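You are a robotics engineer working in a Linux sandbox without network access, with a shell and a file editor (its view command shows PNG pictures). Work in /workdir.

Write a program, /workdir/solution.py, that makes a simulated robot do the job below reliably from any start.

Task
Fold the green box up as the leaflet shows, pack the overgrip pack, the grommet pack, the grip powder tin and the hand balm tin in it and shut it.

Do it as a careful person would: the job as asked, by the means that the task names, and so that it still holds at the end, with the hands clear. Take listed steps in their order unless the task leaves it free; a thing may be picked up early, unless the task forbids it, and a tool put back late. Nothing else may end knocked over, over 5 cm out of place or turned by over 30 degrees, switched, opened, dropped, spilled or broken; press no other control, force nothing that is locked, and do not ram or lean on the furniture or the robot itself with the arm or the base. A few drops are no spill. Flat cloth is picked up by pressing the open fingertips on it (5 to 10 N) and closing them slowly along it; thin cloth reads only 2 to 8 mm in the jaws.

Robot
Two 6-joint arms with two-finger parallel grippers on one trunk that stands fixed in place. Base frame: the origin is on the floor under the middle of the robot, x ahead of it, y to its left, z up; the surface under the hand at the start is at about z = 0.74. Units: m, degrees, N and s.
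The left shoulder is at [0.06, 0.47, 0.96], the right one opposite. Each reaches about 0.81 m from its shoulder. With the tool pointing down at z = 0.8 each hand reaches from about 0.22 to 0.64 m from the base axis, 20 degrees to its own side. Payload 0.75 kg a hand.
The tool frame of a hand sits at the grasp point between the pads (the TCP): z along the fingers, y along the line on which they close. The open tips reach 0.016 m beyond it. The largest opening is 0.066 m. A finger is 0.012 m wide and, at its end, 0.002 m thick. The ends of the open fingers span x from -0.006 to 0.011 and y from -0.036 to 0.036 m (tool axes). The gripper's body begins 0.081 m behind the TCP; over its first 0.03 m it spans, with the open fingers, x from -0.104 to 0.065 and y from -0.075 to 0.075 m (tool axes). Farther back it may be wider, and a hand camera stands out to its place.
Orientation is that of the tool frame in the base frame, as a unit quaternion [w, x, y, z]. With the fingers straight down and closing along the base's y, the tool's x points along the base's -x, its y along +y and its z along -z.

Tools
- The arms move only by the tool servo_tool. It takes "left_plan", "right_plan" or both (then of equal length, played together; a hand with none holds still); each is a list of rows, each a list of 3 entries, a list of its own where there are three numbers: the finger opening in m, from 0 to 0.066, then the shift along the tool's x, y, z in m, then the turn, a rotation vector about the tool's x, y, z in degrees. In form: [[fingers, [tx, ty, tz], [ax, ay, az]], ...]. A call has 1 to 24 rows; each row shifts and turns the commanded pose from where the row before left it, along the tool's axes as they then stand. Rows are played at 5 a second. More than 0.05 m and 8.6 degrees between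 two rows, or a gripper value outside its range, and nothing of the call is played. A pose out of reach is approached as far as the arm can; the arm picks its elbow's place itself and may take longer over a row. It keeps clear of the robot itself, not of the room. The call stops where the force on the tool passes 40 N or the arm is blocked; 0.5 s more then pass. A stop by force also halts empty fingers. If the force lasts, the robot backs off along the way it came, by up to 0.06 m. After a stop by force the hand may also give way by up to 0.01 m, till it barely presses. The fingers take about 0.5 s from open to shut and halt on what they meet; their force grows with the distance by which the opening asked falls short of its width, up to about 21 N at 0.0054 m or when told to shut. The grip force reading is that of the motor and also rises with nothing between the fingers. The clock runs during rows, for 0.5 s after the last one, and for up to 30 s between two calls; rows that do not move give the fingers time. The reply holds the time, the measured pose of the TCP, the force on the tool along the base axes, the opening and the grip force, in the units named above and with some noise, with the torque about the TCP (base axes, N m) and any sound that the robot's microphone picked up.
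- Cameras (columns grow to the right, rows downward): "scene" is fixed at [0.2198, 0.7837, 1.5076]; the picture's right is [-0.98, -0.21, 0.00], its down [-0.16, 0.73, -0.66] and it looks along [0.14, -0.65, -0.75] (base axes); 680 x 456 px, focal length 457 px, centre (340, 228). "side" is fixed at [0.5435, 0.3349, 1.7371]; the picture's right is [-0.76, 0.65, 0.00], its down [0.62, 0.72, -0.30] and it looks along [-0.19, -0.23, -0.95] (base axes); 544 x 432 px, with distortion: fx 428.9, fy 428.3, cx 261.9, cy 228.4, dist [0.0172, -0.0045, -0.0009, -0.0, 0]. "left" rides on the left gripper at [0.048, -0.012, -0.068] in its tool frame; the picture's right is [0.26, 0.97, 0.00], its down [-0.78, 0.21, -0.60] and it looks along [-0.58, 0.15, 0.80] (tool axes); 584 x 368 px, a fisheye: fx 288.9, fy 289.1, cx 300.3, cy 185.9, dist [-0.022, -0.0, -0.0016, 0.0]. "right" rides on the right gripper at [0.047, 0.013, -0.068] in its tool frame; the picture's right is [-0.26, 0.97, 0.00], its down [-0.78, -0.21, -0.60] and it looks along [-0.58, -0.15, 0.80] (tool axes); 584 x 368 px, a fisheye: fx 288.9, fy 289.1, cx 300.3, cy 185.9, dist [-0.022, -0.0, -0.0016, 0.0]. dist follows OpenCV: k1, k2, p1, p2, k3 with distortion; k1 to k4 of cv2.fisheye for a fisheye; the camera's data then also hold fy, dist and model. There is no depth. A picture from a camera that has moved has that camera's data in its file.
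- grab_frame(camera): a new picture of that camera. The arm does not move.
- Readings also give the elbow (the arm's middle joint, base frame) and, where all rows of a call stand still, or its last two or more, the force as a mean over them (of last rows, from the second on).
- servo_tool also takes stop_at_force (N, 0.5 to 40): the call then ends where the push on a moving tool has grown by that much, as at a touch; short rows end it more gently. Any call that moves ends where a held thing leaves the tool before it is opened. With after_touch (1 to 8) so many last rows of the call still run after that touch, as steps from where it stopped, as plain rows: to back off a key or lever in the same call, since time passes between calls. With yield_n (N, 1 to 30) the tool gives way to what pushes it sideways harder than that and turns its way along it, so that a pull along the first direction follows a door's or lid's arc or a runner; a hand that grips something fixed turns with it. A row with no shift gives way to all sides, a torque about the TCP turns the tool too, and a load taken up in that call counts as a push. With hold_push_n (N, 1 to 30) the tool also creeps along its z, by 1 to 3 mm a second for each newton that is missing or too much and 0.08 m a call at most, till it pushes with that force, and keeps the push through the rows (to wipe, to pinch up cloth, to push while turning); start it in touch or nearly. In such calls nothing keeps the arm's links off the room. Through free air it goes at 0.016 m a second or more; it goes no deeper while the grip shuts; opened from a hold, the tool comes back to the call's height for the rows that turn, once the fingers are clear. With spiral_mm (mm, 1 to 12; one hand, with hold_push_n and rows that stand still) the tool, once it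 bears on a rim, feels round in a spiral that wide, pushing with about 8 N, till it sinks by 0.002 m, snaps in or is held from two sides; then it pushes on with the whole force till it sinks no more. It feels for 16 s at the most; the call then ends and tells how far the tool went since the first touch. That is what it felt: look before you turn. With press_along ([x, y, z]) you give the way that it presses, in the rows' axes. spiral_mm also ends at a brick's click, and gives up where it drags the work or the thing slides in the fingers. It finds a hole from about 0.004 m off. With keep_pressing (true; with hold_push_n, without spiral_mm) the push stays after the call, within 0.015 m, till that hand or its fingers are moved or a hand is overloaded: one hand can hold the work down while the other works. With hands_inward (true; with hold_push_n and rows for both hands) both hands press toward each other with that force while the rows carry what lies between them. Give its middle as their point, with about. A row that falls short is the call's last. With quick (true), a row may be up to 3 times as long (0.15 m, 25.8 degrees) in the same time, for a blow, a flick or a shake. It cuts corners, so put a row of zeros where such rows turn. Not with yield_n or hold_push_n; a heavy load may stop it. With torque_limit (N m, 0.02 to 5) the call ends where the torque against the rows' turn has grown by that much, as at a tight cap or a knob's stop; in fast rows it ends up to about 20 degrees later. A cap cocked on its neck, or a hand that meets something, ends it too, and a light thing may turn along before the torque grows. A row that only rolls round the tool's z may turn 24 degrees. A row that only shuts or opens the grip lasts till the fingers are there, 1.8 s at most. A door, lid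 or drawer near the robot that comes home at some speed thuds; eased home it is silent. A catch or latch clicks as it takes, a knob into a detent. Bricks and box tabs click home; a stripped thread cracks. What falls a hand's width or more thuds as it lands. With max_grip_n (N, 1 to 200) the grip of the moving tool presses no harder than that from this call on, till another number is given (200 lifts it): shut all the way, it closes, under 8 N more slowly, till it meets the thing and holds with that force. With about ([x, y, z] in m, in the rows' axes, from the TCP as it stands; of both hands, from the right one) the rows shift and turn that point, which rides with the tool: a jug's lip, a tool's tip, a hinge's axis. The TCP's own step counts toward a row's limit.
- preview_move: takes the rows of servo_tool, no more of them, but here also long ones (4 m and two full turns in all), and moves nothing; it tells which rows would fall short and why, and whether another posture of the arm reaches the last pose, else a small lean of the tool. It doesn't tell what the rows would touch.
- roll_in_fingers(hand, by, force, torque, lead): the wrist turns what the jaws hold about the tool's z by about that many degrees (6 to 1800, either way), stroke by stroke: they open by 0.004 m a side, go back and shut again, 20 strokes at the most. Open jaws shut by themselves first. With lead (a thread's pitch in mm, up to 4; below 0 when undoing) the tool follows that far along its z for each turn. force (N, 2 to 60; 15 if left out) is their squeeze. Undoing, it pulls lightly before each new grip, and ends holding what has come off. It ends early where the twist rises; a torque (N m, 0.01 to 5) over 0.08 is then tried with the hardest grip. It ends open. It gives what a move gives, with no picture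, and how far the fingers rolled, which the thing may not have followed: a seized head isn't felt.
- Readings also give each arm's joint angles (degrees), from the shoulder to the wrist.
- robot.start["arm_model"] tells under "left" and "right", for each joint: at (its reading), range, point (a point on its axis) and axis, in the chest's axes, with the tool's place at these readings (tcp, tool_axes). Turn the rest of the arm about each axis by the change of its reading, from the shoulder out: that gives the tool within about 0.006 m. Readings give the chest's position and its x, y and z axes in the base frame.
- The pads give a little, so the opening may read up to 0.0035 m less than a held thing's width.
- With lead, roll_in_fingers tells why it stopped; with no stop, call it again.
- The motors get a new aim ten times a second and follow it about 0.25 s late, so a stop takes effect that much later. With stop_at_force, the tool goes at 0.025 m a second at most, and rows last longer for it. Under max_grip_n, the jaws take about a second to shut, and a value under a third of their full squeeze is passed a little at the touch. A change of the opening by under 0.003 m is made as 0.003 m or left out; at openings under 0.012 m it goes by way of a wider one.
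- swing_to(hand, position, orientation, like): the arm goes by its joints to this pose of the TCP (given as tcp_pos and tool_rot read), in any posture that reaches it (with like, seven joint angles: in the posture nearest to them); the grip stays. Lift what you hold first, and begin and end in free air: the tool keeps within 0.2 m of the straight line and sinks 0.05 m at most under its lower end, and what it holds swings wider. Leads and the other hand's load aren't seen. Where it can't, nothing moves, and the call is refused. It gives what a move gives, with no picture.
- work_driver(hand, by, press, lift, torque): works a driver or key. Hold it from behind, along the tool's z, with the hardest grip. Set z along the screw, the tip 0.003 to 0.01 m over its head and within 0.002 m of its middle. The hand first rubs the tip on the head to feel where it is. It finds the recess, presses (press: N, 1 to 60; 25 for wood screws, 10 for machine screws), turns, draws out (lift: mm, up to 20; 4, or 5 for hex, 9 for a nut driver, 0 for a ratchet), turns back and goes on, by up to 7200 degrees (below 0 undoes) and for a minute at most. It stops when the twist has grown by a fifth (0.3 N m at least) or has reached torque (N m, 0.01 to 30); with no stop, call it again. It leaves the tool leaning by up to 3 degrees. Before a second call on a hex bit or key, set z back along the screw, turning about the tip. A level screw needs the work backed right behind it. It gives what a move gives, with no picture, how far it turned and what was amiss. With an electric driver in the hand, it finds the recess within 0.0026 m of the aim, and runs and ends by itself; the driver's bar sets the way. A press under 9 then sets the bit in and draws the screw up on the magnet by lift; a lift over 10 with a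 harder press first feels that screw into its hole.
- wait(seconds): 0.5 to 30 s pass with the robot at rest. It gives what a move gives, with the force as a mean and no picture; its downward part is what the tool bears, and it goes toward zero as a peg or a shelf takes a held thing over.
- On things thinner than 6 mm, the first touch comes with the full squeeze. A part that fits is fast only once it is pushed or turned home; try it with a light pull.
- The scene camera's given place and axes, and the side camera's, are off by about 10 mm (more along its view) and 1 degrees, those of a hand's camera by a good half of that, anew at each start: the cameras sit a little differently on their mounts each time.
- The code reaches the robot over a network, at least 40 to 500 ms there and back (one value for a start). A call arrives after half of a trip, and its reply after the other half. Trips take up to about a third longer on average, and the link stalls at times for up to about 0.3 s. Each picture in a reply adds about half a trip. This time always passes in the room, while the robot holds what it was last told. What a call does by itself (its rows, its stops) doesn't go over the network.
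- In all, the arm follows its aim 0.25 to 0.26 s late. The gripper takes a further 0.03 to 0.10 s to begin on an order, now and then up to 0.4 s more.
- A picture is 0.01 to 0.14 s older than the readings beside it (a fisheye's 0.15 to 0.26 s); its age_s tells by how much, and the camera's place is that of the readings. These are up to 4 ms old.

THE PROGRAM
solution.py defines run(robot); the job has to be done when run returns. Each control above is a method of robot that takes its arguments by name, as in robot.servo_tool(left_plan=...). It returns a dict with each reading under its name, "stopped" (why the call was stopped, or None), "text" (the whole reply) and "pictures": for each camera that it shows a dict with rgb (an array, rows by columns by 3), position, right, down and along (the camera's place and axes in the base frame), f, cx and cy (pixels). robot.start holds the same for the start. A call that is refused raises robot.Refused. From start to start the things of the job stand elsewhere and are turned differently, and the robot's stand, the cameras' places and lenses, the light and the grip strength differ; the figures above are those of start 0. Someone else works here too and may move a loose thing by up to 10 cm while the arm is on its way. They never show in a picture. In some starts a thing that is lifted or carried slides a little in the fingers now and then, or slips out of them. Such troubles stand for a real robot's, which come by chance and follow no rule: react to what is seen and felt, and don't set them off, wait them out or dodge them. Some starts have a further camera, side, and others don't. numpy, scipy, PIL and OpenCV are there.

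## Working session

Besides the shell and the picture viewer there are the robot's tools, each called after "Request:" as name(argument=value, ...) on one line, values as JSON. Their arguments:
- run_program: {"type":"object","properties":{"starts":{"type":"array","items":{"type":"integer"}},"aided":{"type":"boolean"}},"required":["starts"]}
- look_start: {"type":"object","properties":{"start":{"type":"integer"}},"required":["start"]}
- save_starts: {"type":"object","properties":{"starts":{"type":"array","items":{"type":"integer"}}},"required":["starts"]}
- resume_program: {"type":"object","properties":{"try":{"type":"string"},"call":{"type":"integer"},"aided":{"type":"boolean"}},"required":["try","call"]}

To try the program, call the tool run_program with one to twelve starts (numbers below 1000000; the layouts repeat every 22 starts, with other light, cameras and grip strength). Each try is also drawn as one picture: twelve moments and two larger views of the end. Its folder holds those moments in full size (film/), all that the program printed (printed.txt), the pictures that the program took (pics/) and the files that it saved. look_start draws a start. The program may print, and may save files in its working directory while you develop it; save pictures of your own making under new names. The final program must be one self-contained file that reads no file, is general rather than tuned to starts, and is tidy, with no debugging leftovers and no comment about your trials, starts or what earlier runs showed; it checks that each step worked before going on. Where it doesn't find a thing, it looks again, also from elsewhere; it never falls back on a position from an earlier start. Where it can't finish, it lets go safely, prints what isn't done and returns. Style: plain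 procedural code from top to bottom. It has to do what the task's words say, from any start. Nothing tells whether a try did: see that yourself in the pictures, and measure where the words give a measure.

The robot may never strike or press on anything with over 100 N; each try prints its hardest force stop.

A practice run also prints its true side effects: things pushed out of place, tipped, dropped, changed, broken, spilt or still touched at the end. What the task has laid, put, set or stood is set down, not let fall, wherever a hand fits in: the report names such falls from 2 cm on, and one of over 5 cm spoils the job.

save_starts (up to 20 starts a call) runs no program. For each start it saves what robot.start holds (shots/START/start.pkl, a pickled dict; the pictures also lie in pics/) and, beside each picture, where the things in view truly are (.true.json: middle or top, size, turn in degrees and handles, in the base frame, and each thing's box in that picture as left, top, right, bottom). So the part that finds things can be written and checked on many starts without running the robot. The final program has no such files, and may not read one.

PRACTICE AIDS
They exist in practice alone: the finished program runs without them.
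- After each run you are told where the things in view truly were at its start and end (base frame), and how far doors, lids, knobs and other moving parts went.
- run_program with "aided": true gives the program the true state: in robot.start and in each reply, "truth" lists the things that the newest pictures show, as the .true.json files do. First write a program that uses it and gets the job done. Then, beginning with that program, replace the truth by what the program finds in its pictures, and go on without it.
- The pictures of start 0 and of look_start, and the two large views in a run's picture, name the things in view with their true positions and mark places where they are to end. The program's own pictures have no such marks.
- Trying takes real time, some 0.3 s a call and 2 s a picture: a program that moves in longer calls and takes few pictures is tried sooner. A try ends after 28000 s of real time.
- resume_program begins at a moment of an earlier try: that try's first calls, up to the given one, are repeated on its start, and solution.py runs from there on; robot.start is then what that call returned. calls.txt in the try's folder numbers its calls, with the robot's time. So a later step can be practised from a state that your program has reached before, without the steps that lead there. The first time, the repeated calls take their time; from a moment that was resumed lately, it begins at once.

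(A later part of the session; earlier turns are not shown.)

Request:
run_program(starts=[220,216,155,156,157,158,159,160,161,162,163,164], aided=true)

```text
start 220: the program ran to its end; ended at 1508 s after 776 calls; force stops 0; side effects: none; picture: runs/075_start220/film.png
truly, at the start (base frame, m): green box middle [0.35, 0.233, 0.741], turned -27.0 degrees; overgrip pack middle [0.346, -0.09, 0.758], turned -2.0 degrees; green box inside top [0.35, 0.234, 0.743], turned -27.0 degrees; grommet pack middle [0.426, -0.092, 0.758], turned -2.0 degrees; grip powder tin middle [0.342, -0.195, 0.758], turned -2.0 degrees; hand balm tin middle [0.422, -0.197, 0.758], turned -2.0 degrees; goods board middle [0.383, -0.146, 0.746], turned -2.0 degrees; green box right side middle [0.451, 0.182, 0.741], turned to -0.0 degrees (shut 90.0, open 0.0); green box front wall middle [0.303, 0.141, 0.741], turned to -0.0 degrees (shut 90.0, open 0.0); green box right front ear middle [0.404, 0.09, 0.741], turned to -0.0 degrees (shut 90.0, open 0.0); green box wall top middle [0.289, 0.114, 0.741], turned to -0.0 degrees (shut 90.0, open 0.0); green box inner wall middle [0.276, 0.088, 0.741], turned to -0.0 degrees (shut 90.0, open 0.0); green box back wall middle [0.396, 0.325, 0.741], turned to -0.0 degrees (shut 90.0, open 0.0); green box right back ear middle [0.497, 0.273, 0.741], turned to 0.0 degrees (shut 90.0, open 0.0); green box left side middle [0.249, 0.284, 0.741], turned to -0.0 degrees (shut 90.0, open 0.0); box leaflet middle [0.64, 0.123, 0.873], turned -102.0 degrees
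truly, at the end (base frame, m): green box middle [0.373, 0.089, 0.741], turned -7.0 degrees; green box inside top [0.374, 0.091, 0.743], turned -7.0 degrees; goods board middle [0.383, -0.146, 0.746], turned -2.0 degrees; green box wall top middle [0.364, 0.017, 0.795], turned to 84.5 degrees (shut 90.0, open 0.0); green box lid middle [0.374, 0.096, 0.791], turned to 94.8 degrees (shut 90.0, open 0.0); green box front wall middle [0.364, 0.013, 0.768], turned to 89.5 degrees (shut 90.0, open 0.0); green box inner wall middle [0.365, 0.02, 0.769], turned to 94.7 degrees (shut 90.0, open 0.0); green box lid flap middle [0.365, 0.025, 0.766], turned to 84.9 degrees (shut 90.0, open 0.0); green box left lid wing middle [0.294, 0.104, 0.771], turned to 94.5 degrees (shut 90.0, open 0.0); green box left side middle [0.288, 0.1, 0.768], turned to 91.4 degrees (shut 90.0, open 0.0); green box back wall middle [0.383, 0.166, 0.768], turned to 87.8 degrees (shut 90.0, open 0.0); green box right side middle [0.459, 0.079, 0.768], turned to 89.7 degrees (shut 90.0, open 0.0); red t-shirt middle [0.617, -0.344, 0.772], its own corners (two of the hem, then the upper outer ends) [[0.696, -0.34, 0.741], [0.624, -0.348, 0.741], [0.568, -0.246, 0.741], [0.672, -0.421, 0.741]], the middle of its top edge [0.533, -0.322, 0.745], 21% lying open; box leaflet middle [0.64, 0.123, 0.873], turned -102.0 degrees
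truly, parts that move: green box right side turns from 90 (shut) to 0 (open) degrees: -0 at the start, -0 to 142.3 on the way, 89.7 at the end; green box front wall turns from 90 (shut) to 0 (open) degrees: -0 at the start, -2.3 to 91.3 on the way, 89.5 at the end; green box right front ear turns from 90 (shut) to 0 (open) degrees: -0 at the start, -12.4 to 145.2 on the way, 89.6 at the end; green box wall top turns from 90 (shut) to 0 (open) degrees: -0 at the start, -0 to 95.7 on the way, 84.5 at the end; green box inner wall turns from 90 (shut) to 0 (open) degrees: -0 at the start, -0 to 107.7 on the way, 94.7 at the end; green box back wall turns from 90 (shut) to 0 (open) degrees: -0 at the start, -0.3 to 90.5 on the way, 87.8 at the end; green box right back ear turns from 90 (shut) to 0 (open) degrees: 0 at the start, -12.6 to 147.1 on the way, 89.7 at the end; green box left side turns from 90 (shut) to 0 (open) degrees: -0 at the start, -0 to 147 on the way, 91.4 at the end
survey 50; fold_sides 168; fold_ears 292; inner 381; lock_front 419; fold_lid_flaps 579; pack 725; shut_lid 776; DONE

start 216: the program ran to its end; ended at 1491 s after 799 calls; force stops 1, the hardest at 40 N; side effects: none; picture: runs/075_start216/film.png
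truly, at the start (base frame, m): green box middle [0.328, 0.17, 0.741], turned -13.0 degrees; overgrip pack middle [0.546, -0.14, 0.758], turned -101.0 degrees; green box inside top [0.329, 0.171, 0.743], turned -13.0 degrees; grommet pack middle [0.531, -0.219, 0.758], turned -101.0 degrees; grip powder tin middle [0.444, -0.118, 0.758], turned -101.0 degrees; hand balm tin middle [0.428, -0.197, 0.758], turned -101.0 degrees; green box front wall middle [0.305, 0.069, 0.741], turned to -0.0 degrees (shut 90.0, open 0.0); green box wall top middle [0.298, 0.04, 0.741], turned to -0.0 degrees (shut 90.0, open 0.0); green box right front ear middle [0.415, 0.044, 0.741], turned to -0.0 degrees (shut 90.0, open 0.0); green box inner wall middle [0.291, 0.011, 0.741], turned to -0.0 degrees (shut 90.0, open 0.0); goods board middle [0.485, -0.167, 0.746], turned -101.0 degrees; green box right side middle [0.438, 0.144, 0.741], turned to -0.0 degrees (shut 90.0, open 0.0); green box left front ear middle [0.195, 0.096, 0.741], turned to -0.0 degrees (shut 90.0, open 0.0); green box left side middle [0.218, 0.196, 0.741], turned to -0.0 degrees (shut 90.0, open 0.0); green box back wall middle [0.352, 0.27, 0.741], turned to -0.0 degrees (shut 90.0, open 0.0); green box right back ear middle [0.462, 0.244, 0.741], turned to 0.0 degrees (shut 90.0, open 0.0)
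truly, at the end (base frame, m): green box middle [0.36, 0.095, 0.741], turned -10.0 degrees; green box inside top [0.36, 0.097, 0.743], turned -10.0 degrees; green box wall top middle [0.347, 0.022, 0.795], turned to 78.4 degrees (shut 90.0, open 0.0); green box lid middle [0.361, 0.102, 0.791], turned to 94.8 degrees (shut 90.0, open 0.0); goods board middle [0.485, -0.167, 0.746], turned -101.0 degrees; green box front wall middle [0.347, 0.019, 0.768], turned to 89.6 degrees (shut 90.0, open 0.0); green box inner wall middle [0.348, 0.026, 0.77], turned to 100.6 degrees (shut 90.0, open 0.0); green box left lid wing middle [0.281, 0.113, 0.771], turned to 95.2 degrees (shut 90.0, open 0.0); green box left side middle [0.275, 0.109, 0.768], turned to 91.3 degrees (shut 90.0, open 0.0); green box back wall middle [0.373, 0.171, 0.768], turned to 87.8 degrees (shut 90.0, open 0.0); green box right side middle [0.445, 0.08, 0.768], turned to 89.7 degrees (shut 90.0, open 0.0); red t-shirt middle [0.667, -0.394, 0.772], its own corners (two of the hem, then the upper outer ends) [[0.746, -0.39, 0.741], [0.674, -0.398, 0.741], [0.618, -0.296, 0.741], [0.722, -0.471, 0.741]], the middle of its top edge [0.583, -0.372, 0.745], 21% lying open; box leaflet middle [0.694, 0.259, 0.873], turned -97.0 degrees
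truly, parts that move: green box front wall turns from 90 (shut) to 0 (open) degrees: -0 at the start, -0.1 to 92 on the way, 89.6 at the end; green box wall top turns from 90 (shut) to 0 (open) degrees: -0 at the start, -0 to 80.6 on the way, 78.4 at the end; green box right front ear turns from 90 (shut) to 0 (open) degrees: -0 at the start, -15.2 to 144.9 on the way, 89.6 at the end; green box inner wall turns from 90 (shut) to 0 (open) degrees: -0 at the start, -0.1 to 121.5 on the way, 100.6 at the end; green box right side turns from 90 (shut) to 0 (open) degrees: -0 at the start, -0 to 143.5 on the way, 89.7 at the end; green box left front ear turns from 90 (shut) to 0 (open) degrees: -0 at the start, -22.6 to 147 on the way, 89.6 at the end; green box left side turns from 90 (shut) to 0 (open) degrees: -0 at the start, -0 to 146.4 on the way, 91.3 at the end; green box back wall turns from 90 (shut) to 0 (open) degrees: -0 at the start, -0.5 to 90.5 on the way, 87.8 at the end
survey 50; fold_sides 181; fold_ears 314; inner 391; lock_front 432; fold_lid_flaps 602; pack 748; shut_lid 799; DONE

start 155: the program ran to its end; ended at 1671 s after 872 calls; force stops 1, the hardest at 40 N; side effects: none; picture: runs/075_start155/film.png
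truly, at the start (base frame, m): green box middle [0.375, 0.03, 0.741], turned 4.0 degrees; overgrip pack middle [0.418, -0.375, 0.758], turned 148.0 degrees; green box inside top [0.374, 0.032, 0.743], turned 4.0 degrees; grommet pack middle [0.35, -0.332, 0.758], turned 148.0 degrees; grip powder tin middle [0.475, -0.287, 0.758], turned 148.0 degrees; hand balm tin middle [0.407, -0.244, 0.758], turned 148.0 degrees; green box front wall middle [0.382, -0.073, 0.741], turned to -0.0 degrees (shut 90.0, open 0.0); green box wall top middle [0.384, -0.103, 0.741], turned to -0.0 degrees (shut 90.0, open 0.0); green box left side middle [0.262, 0.022, 0.741], turned to -0.0 degrees (shut 90.0, open 0.0); green box left front ear middle [0.269, -0.08, 0.741], turned to -0.0 degrees (shut 90.0, open 0.0); green box inner wall middle [0.386, -0.132, 0.741], turned to -0.0 degrees (shut 90.0, open 0.0); green box right side middle [0.487, 0.038, 0.741], turned to -0.0 degrees (shut 90.0, open 0.0); green box back wall middle [0.367, 0.133, 0.741], turned to -0.0 degrees (shut 90.0, open 0.0); green box right front ear middle [0.494, -0.064, 0.741], turned to -0.0 degrees (shut 90.0, open 0.0); green box left back ear middle [0.255, 0.125, 0.741], turned to 0.0 degrees (shut 90.0, open 0.0); green box right back ear middle [0.48, 0.14, 0.741], turned to 0.0 degrees (shut 90.0, open 0.0)
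truly, at the end (base frame, m): green box middle [0.362, 0.095, 0.741], turned -7.0 degrees; green box wall top middle [0.353, 0.022, 0.795], turned to 78.2 degrees (shut 90.0, open 0.0); goods board middle [0.415, -0.308, 0.746], turned 148.0 degrees; green box lid middle [0.363, 0.102, 0.792], turned to 94.4 degrees (shut 90.0, open 0.0); green box front wall middle [0.352, 0.019, 0.768], turned to 89.6 degrees (shut 90.0, open 0.0); green box inner wall middle [0.353, 0.026, 0.77], turned to 100.8 degrees (shut 90.0, open 0.0); green box left lid wing middle [0.283, 0.11, 0.771], turned to 94.8 degrees (shut 90.0, open 0.0); green box lid flap middle [0.354, 0.031, 0.767], turned to 85.4 degrees (shut 90.0, open 0.0); green box left side middle [0.277, 0.106, 0.768], turned to 91.4 degrees (shut 90.0, open 0.0); green box back wall middle [0.372, 0.172, 0.768], turned to 87.8 degrees (shut 90.0, open 0.0); green box right lid wing middle [0.442, 0.09, 0.772], turned to 96.2 degrees (shut 90.0, open 0.0); green box right side middle [0.448, 0.085, 0.768], turned to 89.7 degrees (shut 90.0, open 0.0); box leaflet middle [0.674, 0.179, 0.873], turned -93.0 degrees
truly, parts that move: green box front wall turns from 90 (shut) to 0 (open) degrees: -0 at the start, -0.6 to 91.8 on the way, 89.6 at the end; green box wall top turns from 90 (shut) to 0 (open) degrees: -0 at the start, -0 to 80.7 on the way, 78.2 at the end; green box left side turns from 90 (shut) to 0 (open) degrees: -0 at the start, -0 to 146.4 on the way, 91.4 at the end; green box left front ear turns from 90 (shut) to 0 (open) degrees: -0 at the start, -23.1 to 147.9 on the way, 89.6 at the end; green box inner wall turns from 90 (shut) to 0 (open) degrees: -0 at the start, -0.1 to 122.3 on the way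, 100.8 at the end; green box right side turns from 90 (shut) to 0 (open) degrees: -0 at the start, -0 to 144.6 on the way, 89.7 at the end; green box back wall turns from 90 (shut) to 0 (open) degrees: -0 at the start, -1.7 to 90.4 on the way, 87.8 at the end; green box right front ear turns from 90 (shut) to 0 (open) degrees: -0 at the start, -18.2 to 145.3 on the way, 89.6 at the end
survey 50; fold_sides 193; fold_ears 326; inner 417; lock_front 457; fold_lid_flaps 670; pack 821; shut_lid 872; DONE

start 156: the program ran to its end; ended at 1644 s after 901 calls; force stops 1, the hardest at 45 N; side effects: none; picture: runs/075_start156/film.png
truly, at the start (base frame, m): green box middle [0.409, 0.314, 0.741], turned 8.0 degrees; overgrip pack middle [0.39, -0.138, 0.758], turned 153.0 degrees; green box inside top [0.409, 0.316, 0.743], turned 8.0 degrees; grommet pack middle [0.318, -0.102, 0.758], turned 153.0 degrees; grip powder tin middle [0.439, -0.045, 0.758], turned 153.0 degrees; hand balm tin middle [0.367, -0.009, 0.758], turned 153.0 degrees; goods board middle [0.38, -0.072, 0.746], turned 153.0 degrees; green box left front ear middle [0.312, 0.196, 0.741], turned to -0.0 degrees (shut 90.0, open 0.0); green box left side middle [0.297, 0.298, 0.741], turned to -0.0 degrees (shut 90.0, open 0.0); green box front wall middle [0.424, 0.212, 0.741], turned to -0.0 degrees (shut 90.0, open 0.0); green box wall top middle [0.429, 0.183, 0.741], turned to -0.0 degrees (shut 90.0, open 0.0); green box inner wall middle [0.433, 0.153, 0.741], turned to -0.0 degrees (shut 90.0, open 0.0); green box left back ear middle [0.282, 0.399, 0.741], turned to 0.0 degrees (shut 90.0, open 0.0); green box right front ear middle [0.536, 0.229, 0.741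], turned to -0.0 degrees (shut 90.0, open 0.0); green box back wall middle [0.394, 0.416, 0.741], turned to -0.0 degrees (shut 90.0, open 0.0); green box right side middle [0.521, 0.331, 0.741], turned to -0.0 degrees (shut 90.0, open 0.0)
truly, at the end (base frame, m): green box middle [0.362, 0.142, 0.741], turned -7.0 degrees; green box inside top [0.362, 0.144, 0.743], turned -7.0 degrees; goods board middle [0.38, -0.078, 0.746], turned 154.0 degrees; green box lid middle [0.362, 0.147, 0.791], turned to 92.8 degrees (shut 90.0, open 0.0); green box wall top middle [0.353, 0.069, 0.795], turned to 84.3 degrees (shut 90.0, open 0.0); green box left lid wing middle [0.282, 0.154, 0.771], turned to 94.5 degrees (shut 90.0, open 0.0); green box left side middle [0.276, 0.152, 0.768], turned to 91.4 degrees (shut 90.0, open 0.0); green box inner wall middle [0.353, 0.073, 0.769], turned to 94.9 degrees (shut 90.0, open 0.0); green box back wall middle [0.371, 0.218, 0.768], turned to 89.9 degrees (shut 90.0, open 0.0); green box lid flap middle [0.354, 0.076, 0.766], turned to 87.4 degrees (shut 90.0, open 0.0); green box front wall middle [0.353, 0.066, 0.768], turned to 89.5 degrees (shut 90.0, open 0.0); green box right lid wing middle [0.443, 0.135, 0.771], turned to 91.7 degrees (shut 90.0, open 0.0); green box right side middle [0.448, 0.132, 0.768], turned to 89.5 degrees (shut 90.0, open 0.0); red t-shirt middle [0.717, -0.244, 0.772], its own corners (two of the hem, then the upper outer ends) [[0.796, -0.24, 0.741], [0.724, -0.248, 0.741], [0.668, -0.146, 0.741], [0.772, -0.321, 0.741]], the middle of its top edge [0.633, -0.222, 0.745], 21% lying open; box leaflet middle [0.711, 0.247, 0.873], turned -103.0 degrees
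truly, parts that move: green box left front ear turns from 90 (shut) to 0 (open) degrees: -0 at the start, -23.4 to 145 on the way, 89.6 at the end; green box left side turns from 90 (shut) to 0 (open) degrees: -0 at the start, -0 to 146.5 on the way, 91.4 at the end; green box front wall turns from 90 (shut) to 0 (open) degrees: -0 at the start, -0.1 to 90.9 on the way, 89.5 at the end; green box wall top turns from 90 (shut) to 0 (open) degrees: -0 at the start, -0 to 96.9 on the way, 84.3 at the end; green box inner wall turns from 90 (shut) to 0 (open) degrees: -0 at the start, -1.1 to 109.1 on the way, 94.9 at the end; green box left back ear turns from 90 (shut) to 0 (open) degrees: 0 at the start, -23.7 to 149 on the way, 89.6 at the end; green box right front ear turns from 90 (shut) to 0 (open) degrees: -0 at the start, -23.3 to 146.6 on the way, 89.6 at the end; green box back wall turns from 90 (shut) to 0 (open) degrees: -0 at the start, -0.4 to 90.5 on the way, 89.9 at the end
survey 50; fold_sides 195; fold_ears 319; inner 433; lock_front 471; fold_lid_flaps 685; pack 850; shut_lid 901; DONE

start 157: the program ran to its end; ended at 1482 s after 790 calls; force stops 0; side effects: none; picture: runs/075_start157/film.png
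truly, at the start (base frame, m): green box middle [0.34, 0.171, 0.741], turned -3.0 degrees; overgrip pack middle [0.483, -0.219, 0.758], turned -129.0 degrees; green box inside top [0.34, 0.172, 0.743], turned -3.0 degrees; grommet pack middle [0.432, -0.281, 0.758], turned -129.0 degrees; grip powder tin middle [0.404, -0.151, 0.758], turned -129.0 degrees; hand balm tin middle [0.353, -0.213, 0.758], turned -129.0 degrees; red t-shirt middle [0.667, -0.394, 0.772], its own corners (two of the hem, then the upper outer ends) [[0.746, -0.39, 0.741], [0.674, -0.398, 0.741], [0.618, -0.296, 0.741], [0.722, -0.471, 0.741]], the middle of its top edge [0.583, -0.372, 0.745], 21% lying open; goods board middle [0.417, -0.214, 0.746], turned -129.0 degrees; green box wall top middle [0.333, 0.038, 0.741], turned to -0.0 degrees (shut 90.0, open 0.0); green box front wall middle [0.334, 0.068, 0.741], turned to -0.0 degrees (shut 90.0, open 0.0); green box inner wall middle [0.331, 0.008, 0.741], turned to -0.0 degrees (shut 90.0, open 0.0); green box left front ear middle [0.221, 0.075, 0.741], turned to -0.0 degrees (shut 90.0, open 0.0); green box left side middle [0.227, 0.177, 0.741], turned to -0.0 degrees (shut 90.0, open 0.0); green box right front ear middle [0.447, 0.062, 0.741], turned to -0.0 degrees (shut 90.0, open 0.0); green box right side middle [0.453, 0.164, 0.741], turned to -0.0 degrees (shut 90.0, open 0.0); green box back wall middle [0.346, 0.274, 0.741], turned to -0.0 degrees (shut 90.0, open 0.0)
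truly, at the end (base frame, m): green box middle [0.373, 0.093, 0.741], turned -6.0 degrees; green box inside top [0.373, 0.095, 0.743], turned -6.0 degrees; goods board middle [0.417, -0.214, 0.746], turned -129.0 degrees; green box wall top middle [0.365, 0.02, 0.795], turned to 81.4 degrees (shut 90.0, open 0.0); green box lid middle [0.374, 0.1, 0.791], turned to 94.8 degrees (shut 90.0, open 0.0); green box front wall middle [0.365, 0.017, 0.768], turned to 89.5 degrees (shut 90.0, open 0.0); green box inner wall middle [0.366, 0.024, 0.769], turned to 97.7 degrees (shut 90.0, open 0.0); green box left lid wing middle [0.294, 0.106, 0.771], turned to 95.3 degrees (shut 90.0, open 0.0); green box left side middle [0.287, 0.102, 0.768], turned to 91.4 degrees (shut 90.0, open 0.0); green box back wall middle [0.381, 0.171, 0.768], turned to 87.8 degrees (shut 90.0, open 0.0); green box right side middle [0.459, 0.085, 0.768], turned to 89.7 degrees (shut 90.0, open 0.0); box leaflet middle [0.661, 0.228, 0.873], turned -88.0 degrees; red t-shirt middle [0.667, -0.394, 0.772], its own corners (two of the hem, then the upper outer ends) [[0.746, -0.39, 0.741], [0.674, -0.398, 0.741], [0.618, -0.296, 0.741], [0.722, -0.471, 0.741]], the middle of its top edge [0.583, -0.372, 0.745], 21% lying open
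truly, parts that move: green box wall top turns from 90 (shut) to 0 (open) degrees: -0 at the start, -0 to 92.1 on the way, 81.4 at the end; green box front wall turns from 90 (shut) to 0 (open) degrees: -0 at the start, -0.1 to 91.6 on the way, 89.5 at the end; green box inner wall turns from 90 (shut) to 0 (open) degrees: -0 at the start, -0 to 109.9 on the way, 97.7 at the end; green box left front ear turns from 90 (shut) to 0 (open) degrees: -0 at the start, -22.8 to 146.2 on the way, 89.6 at the end; green box left side turns from 90 (shut) to 0 (open) degrees: -0 at the start, -0 to 146.3 on the way, 91.4 at the end; green box right front ear turns from 90 (shut) to 0 (open) degrees: -0 at the start, -22.4 to 145.7 on the way, 89.6 at the end; green box right side turns from 90 (shut) to 0 (open) degrees: -0 at the start, -0 to 146.2 on the way, 89.7 at the end; green box back wall turns from 90 (shut) to 0 (open) degrees: -0 at the start, -0.6 to 90.5 on the way, 87.8 at the end
survey 50; fold_sides 168; fold_ears 302; inner 390; lock_front 428; fold_lid_flaps 588; pack 739; shut_lid 790; DONE

start 158: the program ran to its end; ended at 1693 s after 843 calls; force stops 1, the hardest at 40 N; side effects: none; picture: runs/075_start158/film.png
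truly, at the start (base frame, m): green box middle [0.35, 0.266, 0.741], turned 9.0 degrees; overgrip pack middle [0.391, -0.137, 0.758], turned -170.0 degrees; green box inside top [0.35, 0.268, 0.743], turned 9.0 degrees; grommet pack middle [0.312, -0.151, 0.758], turned -170.0 degrees; grip powder tin middle [0.375, -0.033, 0.758], turned -170.0 degrees; hand balm tin middle [0.297, -0.047, 0.758], turned -170.0 degrees; green box right side middle [0.462, 0.284, 0.741], turned to -0.0 degrees (shut 90.0, open 0.0); green box right back ear middle [0.445, 0.385, 0.741], turned to 0.0 degrees (shut 90.0, open 0.0); goods board middle [0.344, -0.089, 0.746], turned -170.0 degrees; green box back wall middle [0.334, 0.368, 0.741], turned to -0.0 degrees (shut 90.0, open 0.0); green box right front ear middle [0.478, 0.183, 0.741], turned to -0.0 degrees (shut 90.0, open 0.0); green box front wall middle [0.366, 0.164, 0.741], turned to -0.0 degrees (shut 90.0, open 0.0); green box right lid wing middle [0.419, 0.484, 0.741], turned to 0.0 degrees (shut 90.0, open 0.0); green box inner wall middle [0.376, 0.106, 0.741], turned to -0.0 degrees (shut 90.0, open 0.0); green box lid middle [0.318, 0.465, 0.741], turned to 0.0 degrees (shut 90.0, open 0.0); green box left side middle [0.238, 0.248, 0.741], turned to -0.0 degrees (shut 90.0, open 0.0)
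truly, at the end (base frame, m): green box middle [0.364, 0.13, 0.741], turned -7.0 degrees; green box inside top [0.364, 0.131, 0.743], turned -7.0 degrees; goods board middle [0.344, -0.089, 0.746], turned -170.0 degrees; green box lid middle [0.364, 0.137, 0.791], turned to 94.8 degrees (shut 90.0, open 0.0); green box wall top middle [0.355, 0.057, 0.795], turned to 80.7 degrees (shut 90.0, open 0.0); green box left lid wing middle [0.284, 0.143, 0.771], turned to 94.8 degrees (shut 90.0, open 0.0); green box left side middle [0.278, 0.139, 0.768], turned to 91.3 degrees (shut 90.0, open 0.0); green box inner wall middle [0.356, 0.06, 0.769], turned to 98.4 degrees (shut 90.0, open 0.0); green box back wall middle [0.372, 0.207, 0.768], turned to 87.8 degrees (shut 90.0, open 0.0); green box lid flap middle [0.356, 0.065, 0.766], turned to 85.0 degrees (shut 90.0, open 0.0); green box front wall middle [0.355, 0.053, 0.768], turned to 89.5 degrees (shut 90.0, open 0.0); green box right side middle [0.45, 0.12, 0.768], turned to 89.7 degrees (shut 90.0, open 0.0); red t-shirt middle [0.667, -0.294, 0.772], its own corners (two of the hem, then the upper outer ends) [[0.746, -0.289, 0.741], [0.674, -0.298, 0.741], [0.618, -0.196, 0.741], [0.722, -0.371, 0.741]], the middle of its top edge [0.583, -0.272, 0.745], 21% lying open
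truly, parts that move: green box right side turns from 90 (shut) to 0 (open) degrees: -0 at the start, -0 to 147.6 on the way, 89.7 at the end; green box right back ear turns from 90 (shut) to 0 (open) degrees: 0 at the start, -26.7 to 146.4 on the way, 89.5 at the end; green box back wall turns from 90 (shut) to 0 (open) degrees: -0 at the start, -1.3 to 90 on the way, 87.8 at the end; green box right front ear turns from 90 (shut) to 0 (open) degrees: -0 at the start, -26.4 to 146.6 on the way, 89.6 at the end; green box front wall turns from 90 (shut) to 0 (open) degrees: -0 at the start, -0.1 to 91 on the way, 89.5 at the end; green box right lid wing turns from 90 (shut) to 0 (open) degrees: 0 at the start, 0 to 158.4 on the way, 92.1 at the end; green box inner wall turns from 90 (shut) to 0 (open) degrees: -0 at the start, -0 to 123.8 on the way, 98.4 at the end; green box lid turns from 90 (shut) to 0 (open) degrees: 0 at the start, -0.2 to 94.8 on the way, 94.8 at the end
survey 50; fold_sides 178; fold_ears 302; inner 391; lock_front 434; fold_lid_flaps 628; pack 792; shut_lid 843; DONE

start 159: the program ran to its end; ended at 1511 s after 827 calls; force stops 0; side effects: none; picture: runs/075_start159/film.png
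truly, at the start (base frame, m): green box middle [0.482, 0.247, 0.741], turned 5.0 degrees; overgrip pack middle [0.579, -0.022, 0.758], turned -86.0 degrees; green box inside top [0.482, 0.249, 0.743], turned 5.0 degrees; grommet pack middle [0.584, -0.102, 0.758], turned -86.0 degrees; grip powder tin middle [0.474, -0.026, 0.758], turned -86.0 degrees; hand balm tin middle [0.479, -0.106, 0.758], turned -86.0 degrees; green box left side middle [0.369, 0.237, 0.741], turned to -0.0 degrees (shut 90.0, open 0.0); green box left back ear middle [0.36, 0.339, 0.741], turned to 0.0 degrees (shut 90.0, open 0.0); green box left front ear middle [0.379, 0.135, 0.741], turned to -0.0 degrees (shut 90.0, open 0.0); green box back wall middle [0.472, 0.35, 0.741], turned to -0.0 degrees (shut 90.0, open 0.0); green box front wall middle [0.491, 0.144, 0.741], turned to -0.0 degrees (shut 90.0, open 0.0); green box left lid wing middle [0.361, 0.442, 0.741], turned to 0.0 degrees (shut 90.0, open 0.0); green box wall top middle [0.494, 0.115, 0.741], turned to -0.0 degrees (shut 90.0, open 0.0); green box lid middle [0.463, 0.448, 0.741], turned to 0.0 degrees (shut 90.0, open 0.0); green box inner wall middle [0.497, 0.085, 0.741], turned to -0.0 degrees (shut 90.0, open 0.0); green box right side middle [0.595, 0.258, 0.741], turned to -0.0 degrees (shut 90.0, open 0.0)
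truly, at the end (base frame, m): green box middle [0.347, 0.119, 0.741], turned -9.0 degrees; green box inside top [0.348, 0.121, 0.743], turned -9.0 degrees; green box lid middle [0.348, 0.126, 0.791], turned to 94.8 degrees (shut 90.0, open 0.0); green box wall top middle [0.335, 0.047, 0.795], turned to 84.3 degrees (shut 90.0, open 0.0); green box left lid wing middle [0.269, 0.137, 0.771], turned to 95.4 degrees (shut 90.0, open 0.0); green box left side middle [0.263, 0.133, 0.768], turned to 91.4 degrees (shut 90.0, open 0.0); green box front wall middle [0.335, 0.044, 0.768], turned to 89.5 degrees (shut 90.0, open 0.0); green box inner wall middle [0.336, 0.051, 0.769], turned to 94.8 degrees (shut 90.0, open 0.0); green box back wall middle [0.36, 0.196, 0.768], turned to 87.8 degrees (shut 90.0, open 0.0); goods board middle [0.528, -0.063, 0.746], turned -86.0 degrees; green box right side middle [0.433, 0.105, 0.768], turned to 89.7 degrees (shut 90.0, open 0.0); red t-shirt middle [0.717, -0.294, 0.772], its own corners (two of the hem, then the upper outer ends) [[0.796, -0.29, 0.741], [0.724, -0.298, 0.741], [0.668, -0.196, 0.741], [0.772, -0.371, 0.741]], the middle of its top edge [0.633, -0.272, 0.745], 21% lying open
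truly, parts that move: green box left side turns from 90 (shut) to 0 (open) degrees: -0 at the start, -0 to 145.4 on the way, 91.4 at the end; green box left back ear turns from 90 (shut) to 0 (open) degrees: 0 at the start, -20.8 to 149.2 on the way, 89.5 at the end; green box left front ear turns from 90 (shut) to 0 (open) degrees: -0 at the start, -20.5 to 146.3 on the way, 89.6 at the end; green box back wall turns from 90 (shut) to 0 (open) degrees: -0 at the start, -0.3 to 90.2 on the way, 87.8 at the end; green box front wall turns from 90 (shut) to 0 (open) degrees: -0 at the start, -2.4 to 91 on the way, 89.5 at the end; green box left lid wing turns from 90 (shut) to 0 (open) degrees: 0 at the start, 0 to 163.1 on the way, 95.4 at the end; green box wall top turns from 90 (shut) to 0 (open) degrees: -0 at the start, -0 to 96.6 on the way, 84.3 at the end; green box lid turns from 90 (shut) to 0 (open) degrees: 0 at the start, -0.1 to 94.9 on the way, 94.8 at the end
survey 50; fold_sides 190; fold_ears 314; inner 393; lock_front 431; fold_lid_flaps 602; pack 776; shut_lid 827; DONE

start 160: the program ran to its end; ended at 1637 s after 871 calls; force stops 0; side effects: none; picture: runs/075_start160/film.png
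truly, at the start (base frame, m): green box middle [0.374, 0.199, 0.741], turned 10.0 degrees; overgrip pack middle [0.413, -0.219, 0.758], turned 180.0 degrees; green box inside top [0.374, 0.201, 0.743], turned 10.0 degrees; grommet pack middle [0.333, -0.219, 0.758], turned 180.0 degrees; grip powder tin middle [0.415, -0.114, 0.758], turned 180.0 degrees; hand balm tin middle [0.335, -0.114, 0.758], turned 180.0 degrees; goods board middle [0.375, -0.164, 0.746], turned 180.0 degrees; green box left side middle [0.263, 0.18, 0.741], turned to -0.0 degrees (shut 90.0, open 0.0); green box left front ear middle [0.28, 0.079, 0.741], turned to -0.0 degrees (shut 90.0, open 0.0); green box front wall middle [0.391, 0.097, 0.741], turned to -0.0 degrees (shut 90.0, open 0.0); green box wall top middle [0.396, 0.068, 0.741], turned to -0.0 degrees (shut 90.0, open 0.0); green box inner wall middle [0.401, 0.039, 0.741], turned to -0.0 degrees (shut 90.0, open 0.0); green box left back ear middle [0.246, 0.282, 0.741], turned to 0.0 degrees (shut 90.0, open 0.0); green box back wall middle [0.357, 0.301, 0.741], turned to -0.0 degrees (shut 90.0, open 0.0); green box right side middle [0.486, 0.218, 0.741], turned to -0.0 degrees (shut 90.0, open 0.0); green box right front ear middle [0.503, 0.117, 0.741], turned to -0.0 degrees (shut 90.0, open 0.0)
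truly, at the end (base frame, m): green box middle [0.349, 0.092, 0.741], turned -8.0 degrees; green box inside top [0.349, 0.094, 0.743], turned -8.0 degrees; goods board middle [0.375, -0.164, 0.746], turned 180.0 degrees; green box wall top middle [0.339, 0.019, 0.795], turned to 87.5 degrees (shut 90.0, open 0.0); green box lid middle [0.35, 0.099, 0.791], turned to 94.3 degrees (shut 90.0, open 0.0); green box front wall middle [0.339, 0.016, 0.768], turned to 89.5 degrees (shut 90.0, open 0.0); green box inner wall middle [0.34, 0.023, 0.769], turned to 91.8 degrees (shut 90.0, open 0.0); green box lid flap middle [0.34, 0.027, 0.766], turned to 85.5 degrees (shut 90.0, open 0.0); green box left lid wing middle [0.27, 0.107, 0.771], turned to 94.6 degrees (shut 90.0, open 0.0); green box left side middle [0.264, 0.104, 0.768], turned to 91.4 degrees (shut 90.0, open 0.0); green box back wall middle [0.36, 0.169, 0.768], turned to 88.3 degrees (shut 90.0, open 0.0); green box right lid wing middle [0.429, 0.085, 0.771], turned to 95.2 degrees (shut 90.0, open 0.0); green box right side middle [0.435, 0.08, 0.768], turned to 89.7 degrees (shut 90.0, open 0.0); red t-shirt middle [0.717, -0.344, 0.772], its own corners (two of the hem, then the upper outer ends) [[0.796, -0.34, 0.741], [0.724, -0.348, 0.741], [0.668, -0.246, 0.741], [0.772, -0.421, 0.741]], the middle of its top edge [0.633, -0.322, 0.745], 21% lying open
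truly, parts that move: green box left side turns from 90 (shut) to 0 (open) degrees: -0 at the start, -0 to 145.5 on the way, 91.4 at the end; green box left front ear turns from 90 (shut) to 0 (open) degrees: -0 at the start, -20.6 to 147.6 on the way, 89.6 at the end; green box front wall turns from 90 (shut) to 0 (open) degrees: -0 at the start, -2.1 to 90.9 on the way, 89.5 at the end; green box wall top turns from 90 (shut) to 0 (open) degrees: -0 at the start, -0.1 to 96.5 on the way, 87.5 at the end; green box inner wall turns from 90 (shut) to 0 (open) degrees: -0 at the start, -0 to 109 on the way, 91.8 at the end; green box left back ear turns from 90 (shut) to 0 (open) degrees: 0 at the start, -20.9 to 148.3 on the way, 89.6 at the end; green box back wall turns from 90 (shut) to 0 (open) degrees: -0 at the start, -1.4 to 90.4 on the way, 88.3 at the end; green box right side turns from 90 (shut) to 0 (open) degrees: -0 at the start, -0 to 144.8 on the way, 89.7 at the end
survey 50; fold_sides 201; fold_ears 325; inner 415; lock_front 458; fold_lid_flaps 651; pack 820; shut_lid 871; DONE

start 161: the program ran to its end; ended at 1603 s after 815 calls; force stops 0; side effects: none; picture: runs/075_start161/film.png
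truly, at the start (base frame, m): green box middle [0.358, 0.238, 0.741], turned -7.0 degrees; overgrip pack middle [0.419, -0.044, 0.758], turned -65.0 degrees; green box inside top [0.358, 0.24, 0.743], turned -7.0 degrees; grommet pack middle [0.454, -0.116, 0.758], turned -65.0 degrees; grip powder tin middle [0.324, -0.087, 0.758], turned -65.0 degrees; hand balm tin middle [0.358, -0.159, 0.758], turned -65.0 degrees; green box front wall middle [0.345, 0.136, 0.741], turned to -0.0 degrees (shut 90.0, open 0.0); green box wall top middle [0.341, 0.106, 0.741], turned to -0.0 degrees (shut 90.0, open 0.0); green box left side middle [0.246, 0.253, 0.741], turned to -0.0 degrees (shut 90.0, open 0.0); green box right side middle [0.47, 0.224, 0.741], turned to -0.0 degrees (shut 90.0, open 0.0); green box back wall middle [0.371, 0.341, 0.741], turned to -0.0 degrees (shut 90.0, open 0.0); green box left front ear middle [0.233, 0.151, 0.741], turned to -0.0 degrees (shut 90.0, open 0.0); green box inner wall middle [0.337, 0.077, 0.741], turned to -0.0 degrees (shut 90.0, open 0.0); green box right front ear middle [0.457, 0.122, 0.741], turned to -0.0 degrees (shut 90.0, open 0.0); green box left back ear middle [0.259, 0.354, 0.741], turned to 0.0 degrees (shut 90.0, open 0.0); green box right back ear middle [0.483, 0.326, 0.741], turned to 0.0 degrees (shut 90.0, open 0.0)
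truly, at the end (base frame, m): green box middle [0.357, 0.095, 0.741], turned -9.0 degrees; green box inside top [0.358, 0.097, 0.743], turned -9.0 degrees; goods board middle [0.386, -0.102, 0.746], turned -65.0 degrees; green box wall top middle [0.346, 0.022, 0.795], turned to 78.3 degrees (shut 90.0, open 0.0); green box lid middle [0.358, 0.101, 0.791], turned to 94.4 degrees (shut 90.0, open 0.0); green box front wall middle [0.346, 0.019, 0.768], turned to 89.6 degrees (shut 90.0, open 0.0); green box inner wall middle [0.347, 0.026, 0.77], turned to 100.7 degrees (shut 90.0, open 0.0); green box left lid wing middle [0.279, 0.111, 0.771], turned to 95.1 degrees (shut 90.0, open 0.0); green box lid flap middle [0.348, 0.03, 0.766], turned to 85.5 degrees (shut 90.0, open 0.0); green box left side middle [0.273, 0.108, 0.768], turned to 91.4 degrees (shut 90.0, open 0.0); green box back wall middle [0.369, 0.171, 0.768], turned to 88.3 degrees (shut 90.0, open 0.0); green box right side middle [0.443, 0.082, 0.768], turned to 89.7 degrees (shut 90.0, open 0.0); red t-shirt middle [0.667, -0.294, 0.772], its own corners (two of the hem, then the upper outer ends) [[0.746, -0.29, 0.741], [0.674, -0.298, 0.741], [0.618, -0.196, 0.741], [0.722, -0.371, 0.741]], the middle of its top edge [0.583, -0.272, 0.745], 21% lying open; box leaflet middle [0.702, 0.151, 0.873], turned -95.0 degrees
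truly, parts that move: green box front wall turns from 90 (shut) to 0 (open) degrees: -0 at the start, -0.1 to 90.6 on the way, 89.6 at the end; green box wall top turns from 90 (shut) to 0 (open) degrees: -0 at the start, -0 to 80.7 on the way, 78.3 at the end; green box left side turns from 90 (shut) to 0 (open) degrees: -0 at the start, -0 to 147.5 on the way, 91.4 at the end; green box right side turns from 90 (shut) to 0 (open) degrees: -0 at the start, -0 to 147.9 on the way, 89.7 at the end; green box back wall turns from 90 (shut) to 0 (open) degrees: -0 at the start, -1.3 to 90.4 on the way, 88.3 at the end; green box left front ear turns from 90 (shut) to 0 (open) degrees: -0 at the start, -26.3 to 145.8 on the way, 89.6 at the end; green box inner wall turns from 90 (shut) to 0 (open) degrees: -0 at the start, -0 to 123.3 on the way, 100.7 at the end; green box right front ear turns from 90 (shut) to 0 (open) degrees: -0 at the start, -27.4 to 145.5 on the way, 89.6 at the end
survey 50; fold_sides 186; fold_ears 299; inner 365; lock_front 403; fold_lid_flaps 618; pack 764; shut_lid 815; DONE

start 162: the program ran to its end; ended at 1490 s after 797 calls; force stops 0; side effects: none; picture: runs/075_start162/film.png
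truly, at the start (base frame, m): green box middle [0.438, 0.247, 0.741], turned -18.0 degrees; overgrip pack middle [0.357, -0.071, 0.758], turned -25.0 degrees; green box inside top [0.439, 0.249, 0.743], turned -18.0 degrees; grommet pack middle [0.43, -0.105, 0.758], turned -25.0 degrees; grip powder tin middle [0.311, -0.165, 0.758], turned -25.0 degrees; hand balm tin middle [0.384, -0.199, 0.758], turned -25.0 degrees; goods board middle [0.369, -0.137, 0.746], turned -25.0 degrees; green box left front ear middle [0.299, 0.184, 0.741], turned to -0.0 degrees (shut 90.0, open 0.0); green box front wall middle [0.407, 0.149, 0.741], turned to -0.0 degrees (shut 90.0, open 0.0); green box left side middle [0.33, 0.282, 0.741], turned to -0.0 degrees (shut 90.0, open 0.0); green box wall top middle [0.398, 0.121, 0.741], turned to -0.0 degrees (shut 90.0, open 0.0); green box inner wall middle [0.389, 0.092, 0.741], turned to 0.0 degrees (shut 90.0, open 0.0); green box left back ear middle [0.362, 0.379, 0.741], turned to 0.0 degrees (shut 90.0, open 0.0); green box back wall middle [0.47, 0.346, 0.741], turned to -0.0 degrees (shut 90.0, open 0.0); green box right front ear middle [0.515, 0.115, 0.741], turned to -0.0 degrees (shut 90.0, open 0.0); green box right side middle [0.546, 0.213, 0.741], turned to -0.0 degrees (shut 90.0, open 0.0)
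truly, at the end (base frame, m): green box middle [0.373, 0.094, 0.741], turned -7.0 degrees; green box inside top [0.373, 0.096, 0.743], turned -7.0 degrees; goods board middle [0.369, -0.137, 0.746], turned -25.0 degrees; green box wall top middle [0.364, 0.021, 0.795], turned to 78.6 degrees (shut 90.0, open 0.0); green box lid middle [0.374, 0.101, 0.791], turned to 94.8 degrees (shut 90.0, open 0.0); green box front wall middle [0.364, 0.018, 0.768], turned to 89.6 degrees (shut 90.0, open 0.0); green box inner wall middle [0.365, 0.025, 0.77], turned to 100.4 degrees (shut 90.0, open 0.0); green box left lid wing middle [0.294, 0.109, 0.771], turned to 94.5 degrees (shut 90.0, open 0.0); green box left side middle [0.288, 0.105, 0.768], turned to 91.2 degrees (shut 90.0, open 0.0); green box back wall middle [0.382, 0.171, 0.768], turned to 87.8 degrees (shut 90.0, open 0.0); green box right side middle [0.459, 0.084, 0.768], turned to 89.7 degrees (shut 90.0, open 0.0); red t-shirt middle [0.667, -0.294, 0.772], its own corners (two of the hem, then the upper outer ends) [[0.746, -0.29, 0.741], [0.674, -0.298, 0.741], [0.618, -0.196, 0.741], [0.722, -0.371, 0.741]], the middle of its top edge [0.583, -0.272, 0.745], 21% lying open; box leaflet middle [0.727, 0.148, 0.873], turned -106.0 degrees
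truly, parts that move: green box left front ear turns from 90 (shut) to 0 (open) degrees: -0 at the start, -20.7 to 145.1 on the way, 89.6 at the end; green box front wall turns from 90 (shut) to 0 (open) degrees: -0 at the start, -0.1 to 91.6 on the way, 89.6 at the end; green box left side turns from 90 (shut) to 0 (open) degrees: -0 at the start, -0 to 145.5 on the way, 91.2 at the end; green box wall top turns from 90 (shut) to 0 (open) degrees: -0 at the start, -0.1 to 80.7 on the way, 78.6 at the end; green box inner wall turns from 90 (shut) to 0 (open) degrees: 0 at the start, 0 to 122.2 on the way, 100.4 at the end; green box left back ear turns from 90 (shut) to 0 (open) degrees: 0 at the start, -21 to 149.2 on the way, 89.5 at the end; green box back wall turns from 90 (shut) to 0 (open) degrees: -0 at the start, -0.3 to 90.4 on the way, 87.8 at the end; green box right front ear turns from 90 (shut) to 0 (open) degrees: -0 at the start, -19.6 to 146 on the way, 89.6 at the end
survey 50; fold_sides 157; fold_ears 290; inner 357; lock_front 397; fold_lid_flaps 579; pack 746; shut_lid 797; DONE

start 163: the program ran to its end; ended at 1659 s after 793 calls; force stops 0; side effects: none; picture: runs/075_start163/film.png
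truly, at the start (base frame, m): green box middle [0.366, 0.074, 0.741], turned 22.0 degrees; overgrip pack middle [0.386, -0.213, 0.758], turned -83.0 degrees; green box inside top [0.366, 0.075, 0.743], turned 22.0 degrees; grommet pack middle [0.396, -0.292, 0.758], turned -83.0 degrees; grip powder tin middle [0.282, -0.224, 0.758], turned -83.0 degrees; hand balm tin middle [0.291, -0.303, 0.758], turned -83.0 degrees; green box left side middle [0.261, 0.031, 0.741], turned to -0.0 degrees (shut 90.0, open 0.0); green box left front ear middle [0.3, -0.064, 0.741], turned to -0.0 degrees (shut 90.0, open 0.0); green box front wall middle [0.405, -0.022, 0.741], turned to -0.0 degrees (shut 90.0, open 0.0); green box wall top middle [0.417, -0.05, 0.741], turned to -0.0 degrees (shut 90.0, open 0.0); green box left back ear middle [0.223, 0.126, 0.741], turned to 0.0 degrees (shut 90.0, open 0.0); green box inner wall middle [0.428, -0.077, 0.741], turned to -0.0 degrees (shut 90.0, open 0.0); goods board middle [0.336, -0.257, 0.746], turned -83.0 degrees; green box back wall middle [0.327, 0.169, 0.741], turned to -0.0 degrees (shut 90.0, open 0.0); green box right front ear middle [0.51, 0.021, 0.741], turned to -0.0 degrees (shut 90.0, open 0.0); green box right side middle [0.471, 0.116, 0.741], turned to -0.0 degrees (shut 90.0, open 0.0)
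truly, at the end (base frame, m): green box middle [0.36, 0.102, 0.741], turned -7.0 degrees; green box inside top [0.36, 0.103, 0.743], turned -7.0 degrees; goods board middle [0.336, -0.257, 0.746], turned -83.0 degrees; green box lid middle [0.361, 0.109, 0.791], turned to 94.8 degrees (shut 90.0, open 0.0); green box wall top middle [0.351, 0.029, 0.795], turned to 87.2 degrees (shut 90.0, open 0.0); green box front wall middle [0.35, 0.025, 0.768], turned to 89.5 degrees (shut 90.0, open 0.0); green box left lid wing middle [0.281, 0.117, 0.771], turned to 94.7 degrees (shut 90.0, open 0.0); green box inner wall middle [0.351, 0.033, 0.769], turned to 92.0 degrees (shut 90.0, open 0.0); green box left side middle [0.275, 0.113, 0.768], turned to 91.4 degrees (shut 90.0, open 0.0); green box lid flap middle [0.352, 0.037, 0.766], turned to 84.9 degrees (shut 90.0, open 0.0); green box back wall middle [0.37, 0.179, 0.768], turned to 87.8 degrees (shut 90.0, open 0.0); green box right lid wing middle [0.441, 0.096, 0.771], turned to 93.7 degrees (shut 90.0, open 0.0); green box right side middle [0.446, 0.091, 0.768], turned to 89.7 degrees (shut 90.0, open 0.0); box leaflet middle [0.674, 0.042, 0.873], turned -94.0 degrees
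truly, parts that move: green box left side turns from 90 (shut) to 0 (open) degrees: -0 at the start, -0 to 146.1 on the way, 91.4 at the end; green box left front ear turns from 90 (shut) to 0 (open) degrees: -0 at the start, -22.3 to 146.2 on the way, 89.6 at the end; green box front wall turns from 90 (shut) to 0 (open) degrees: -0 at the start, -0.1 to 90.8 on the way, 89.5 at the end; green box wall top turns from 90 (shut) to 0 (open) degrees: -0 at the start, -0 to 97.5 on the way, 87.2 at the end; green box left back ear turns from 90 (shut) to 0 (open) degrees: 0 at the start, -22.6 to 149.5 on the way, 89.5 at the end; green box inner wall turns from 90 (shut) to 0 (open) degrees: -0 at the start, -1.3 to 108.6 on the way, 92 at the end; green box back wall turns from 90 (shut) to 0 (open) degrees: -0 at the start, -0.3 to 90.5 on the way, 87.8 at the end; green box right front ear turns from 90 (shut) to 0 (open) degrees: -0 at the start, -18.5 to 145.7 on the way, 89.6 at the end
survey 50; fold_sides 169; fold_ears 293; inner 360; lock_front 398; fold_lid_flaps 569; pack 742; shut_lid 793; DONE

start 164: the program ran to its end; ended at 1610 s after 872 calls; force stops 2, the hardest at 40 N; side effects: none; picture: runs/075_start164/film.png
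truly, at the start (base frame, m): green box middle [0.402, 0.231, 0.741], turned 23.0 degrees; overgrip pack middle [0.436, -0.191, 0.758], turned 94.0 degrees; green box inside top [0.402, 0.233, 0.743], turned 23.0 degrees; grommet pack middle [0.43, -0.111, 0.758], turned 94.0 degrees; grip powder tin middle [0.541, -0.185, 0.758], turned 94.0 degrees; hand balm tin middle [0.535, -0.105, 0.758], turned 94.0 degrees; green box left side middle [0.298, 0.187, 0.741], turned to -0.0 degrees (shut 90.0, open 0.0); green box left front ear middle [0.339, 0.092, 0.741], turned to -0.0 degrees (shut 90.0, open 0.0); green box front wall middle [0.443, 0.136, 0.741], turned to -0.0 degrees (shut 90.0, open 0.0); green box wall top middle [0.455, 0.109, 0.741], turned to -0.0 degrees (shut 90.0, open 0.0); green box left back ear middle [0.258, 0.281, 0.741], turned to 0.0 degrees (shut 90.0, open 0.0); green box inner wall middle [0.466, 0.082, 0.741], turned to -0.0 degrees (shut 90.0, open 0.0); green box back wall middle [0.362, 0.326, 0.741], turned to -0.0 degrees (shut 90.0, open 0.0); green box right side middle [0.506, 0.276, 0.741], turned to -0.0 degrees (shut 90.0, open 0.0); green box right front ear middle [0.546, 0.181, 0.741], turned to -0.0 degrees (shut 90.0, open 0.0); green box left lid wing middle [0.228, 0.379, 0.741], turned to 0.0 degrees (shut 90.0, open 0.0)
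truly, at the end (base frame, m): green box middle [0.361, 0.107, 0.741], turned -7.0 degrees; green box inside top [0.361, 0.109, 0.743], turned -7.0 degrees; green box lid middle [0.362, 0.114, 0.791], turned to 94.8 degrees (shut 90.0, open 0.0); goods board middle [0.488, -0.149, 0.746], turned 94.0 degrees; green box wall top middle [0.351, 0.035, 0.795], turned to 79.6 degrees (shut 90.0, open 0.0); green box front wall middle [0.351, 0.031, 0.768], turned to 89.6 degrees (shut 90.0, open 0.0); green box left lid wing middle [0.282, 0.122, 0.771], turned to 94.6 degrees (shut 90.0, open 0.0); green box left side middle [0.276, 0.118, 0.768], turned to 91.4 degrees (shut 90.0, open 0.0); green box inner wall middle [0.352, 0.038, 0.77], turned to 99.5 degrees (shut 90.0, open 0.0); green box lid flap middle [0.352, 0.043, 0.766], turned to 85.0 degrees (shut 90.0, open 0.0); green box back wall middle [0.371, 0.184, 0.768], turned to 87.8 degrees (shut 90.0, open 0.0); green box right lid wing middle [0.441, 0.102, 0.771], turned to 96.1 degrees (shut 90.0, open 0.0); green box right side middle [0.447, 0.096, 0.768], turned to 89.7 degrees (shut 90.0, open 0.0); red t-shirt middle [0.717, -0.344, 0.772], its own corners (two of the hem, then the upper outer ends) [[0.796, -0.34, 0.741], [0.724, -0.348, 0.741], [0.668, -0.246, 0.741], [0.772, -0.421, 0.741]], the middle of its top edge [0.633, -0.322, 0.745], 21% lying open
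truly, parts that move: green box left side turns from 90 (shut) to 0 (open) degrees: -0 at the start, -0 to 147.2 on the way, 91.4 at the end; green box left front ear turns from 90 (shut) to 0 (open) degrees: -0 at the start, -25.1 to 146.9 on the way, 89.6 at the end; green box front wall turns from 90 (shut) to 0 (open) degrees: -0 at the start, -0.2 to 91.5 on the way, 89.6 at the end; green box wall top turns from 90 (shut) to 0 (open) degrees: -0 at the start, -1 to 82 on the way, 79.6 at the end; green box left back ear turns from 90 (shut) to 0 (open) degrees: 0 at the start, -25.4 to 149.1 on the way, 89.5 at the end; green box inner wall turns from 90 (shut) to 0 (open) degrees: -0 at the start, -0 to 124.2 on the way, 99.5 at the end; green box back wall turns from 90 (shut) to 0 (open) degrees: -0 at the start, -1.1 to 90.5 on the way, 87.8 at the end; green box right side turns from 90 (shut) to 0 (open) degrees: -0 at the start, -0 to 145.1 on the way, 89.7 at the end
survey 50; fold_sides 180; fold_ears 304; inner 473; lock_front 515; fold_lid_flaps 675; pack 821; shut_lid 872; DONE
```

```bash
cd /workdir && cp bak/final_2.py solution.py && cat off.py dev/main.py && cat runs/074_start220/pics/553_left.json | head -c 700; ls runs/075_start220
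```

```text
import glob,json,types,time
for f in sorted(glob.glob('/workdir/src/*.py'))+['/workdir/dev/dbg.py']: exec(compile(open(f).read(),f,'exec'))
from plot import *
def readpic(f):
    p=json.load(open(f[:-4]+'.json')); p['rgb']=cv2.imread(f)[...,::-1].copy(); h=p['name']=f[:-4].split('_')[-1]
    if h in HANDS:
        cp,cR=given_pose(p); mp,mR=S[h]['mount']; R=cR@mR.T; S[h]['q']=inverse(h,cp-R@mp,R)
    return tagged(p,h)

def tell_look(results,pics):
    s=' '.join('%.2f'%r[0] for r in results)+' '+' '.join('%d/%d'%p['agreement'] for p in pics)
    if 'green box' in TRUTH:
        s+=' err '+vs((S['x'][:3]-true_box())*[1e3,1e3,1])+' '+' '.join(f"{SHORT[n]}~{angle(n):.0f}({TRUTH[n]['now']:.0f})" for n in CREASES if n in TRUTH and abs(angle(n)-TRUTH[n]['now'])>4.5)
    else: s+=' at '+vs(S['x'][:3]*[1e3,1e3,1])+' '+vs(S['x'][3:17])
    tell('look '+s)
def tell_spot(n,p,h,c,size=0):
    s=f"spot {n} {size} {c:.2f} in {vs(in_box(p))}"
    if n in TRUTH: s+=f" err {vs((p-TRUTH[n]['centre'])*1e3+[0,0,10])} {wrap(h-TRUTH[n]['yaw'],180):.0f}"
    tell(s)
def run(robot):
    names=[f.__name__ for f,_ in STEPS]; k=0
    if FROM: load(robot,f'/workdir/runs/{FROM[0]}/{FROM[1]}.pkl'); k=names.index(FROM[2]); S['board']=(*S['board'][:2],SIZE['board'])
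    else: begin(robot)
    for f,_ in STEPS[k:]:
        f(); save(f.__name__)
        if f.__name__==UNTIL: break
    print('DONE')
{"position": [0.3193, 0.1324, 0.9281], "right": [-0.0673, 0.9977, 0.0011], "down": [0.7652, 0.0509, 0.6417], "along": [0.6402, 0.044, -0.7669], "f": 288.9, "cx": 300.3, "cy": 185.9, "fy": 289.1, "dist": [-0.022, -0.0, -0.0016, 0.0], "model": "fisheye", "age_s": 0.186}calls.txt
film
film.png
fold_ears.pkl
fold_lid_flaps.pkl
fold_sides.pkl
inner.pkl
lock_front.pkl
log.pkl
out.txt
pack.pkl
pics
printed.txt
shut_lid.pkl
solution.py
survey.pkl
```

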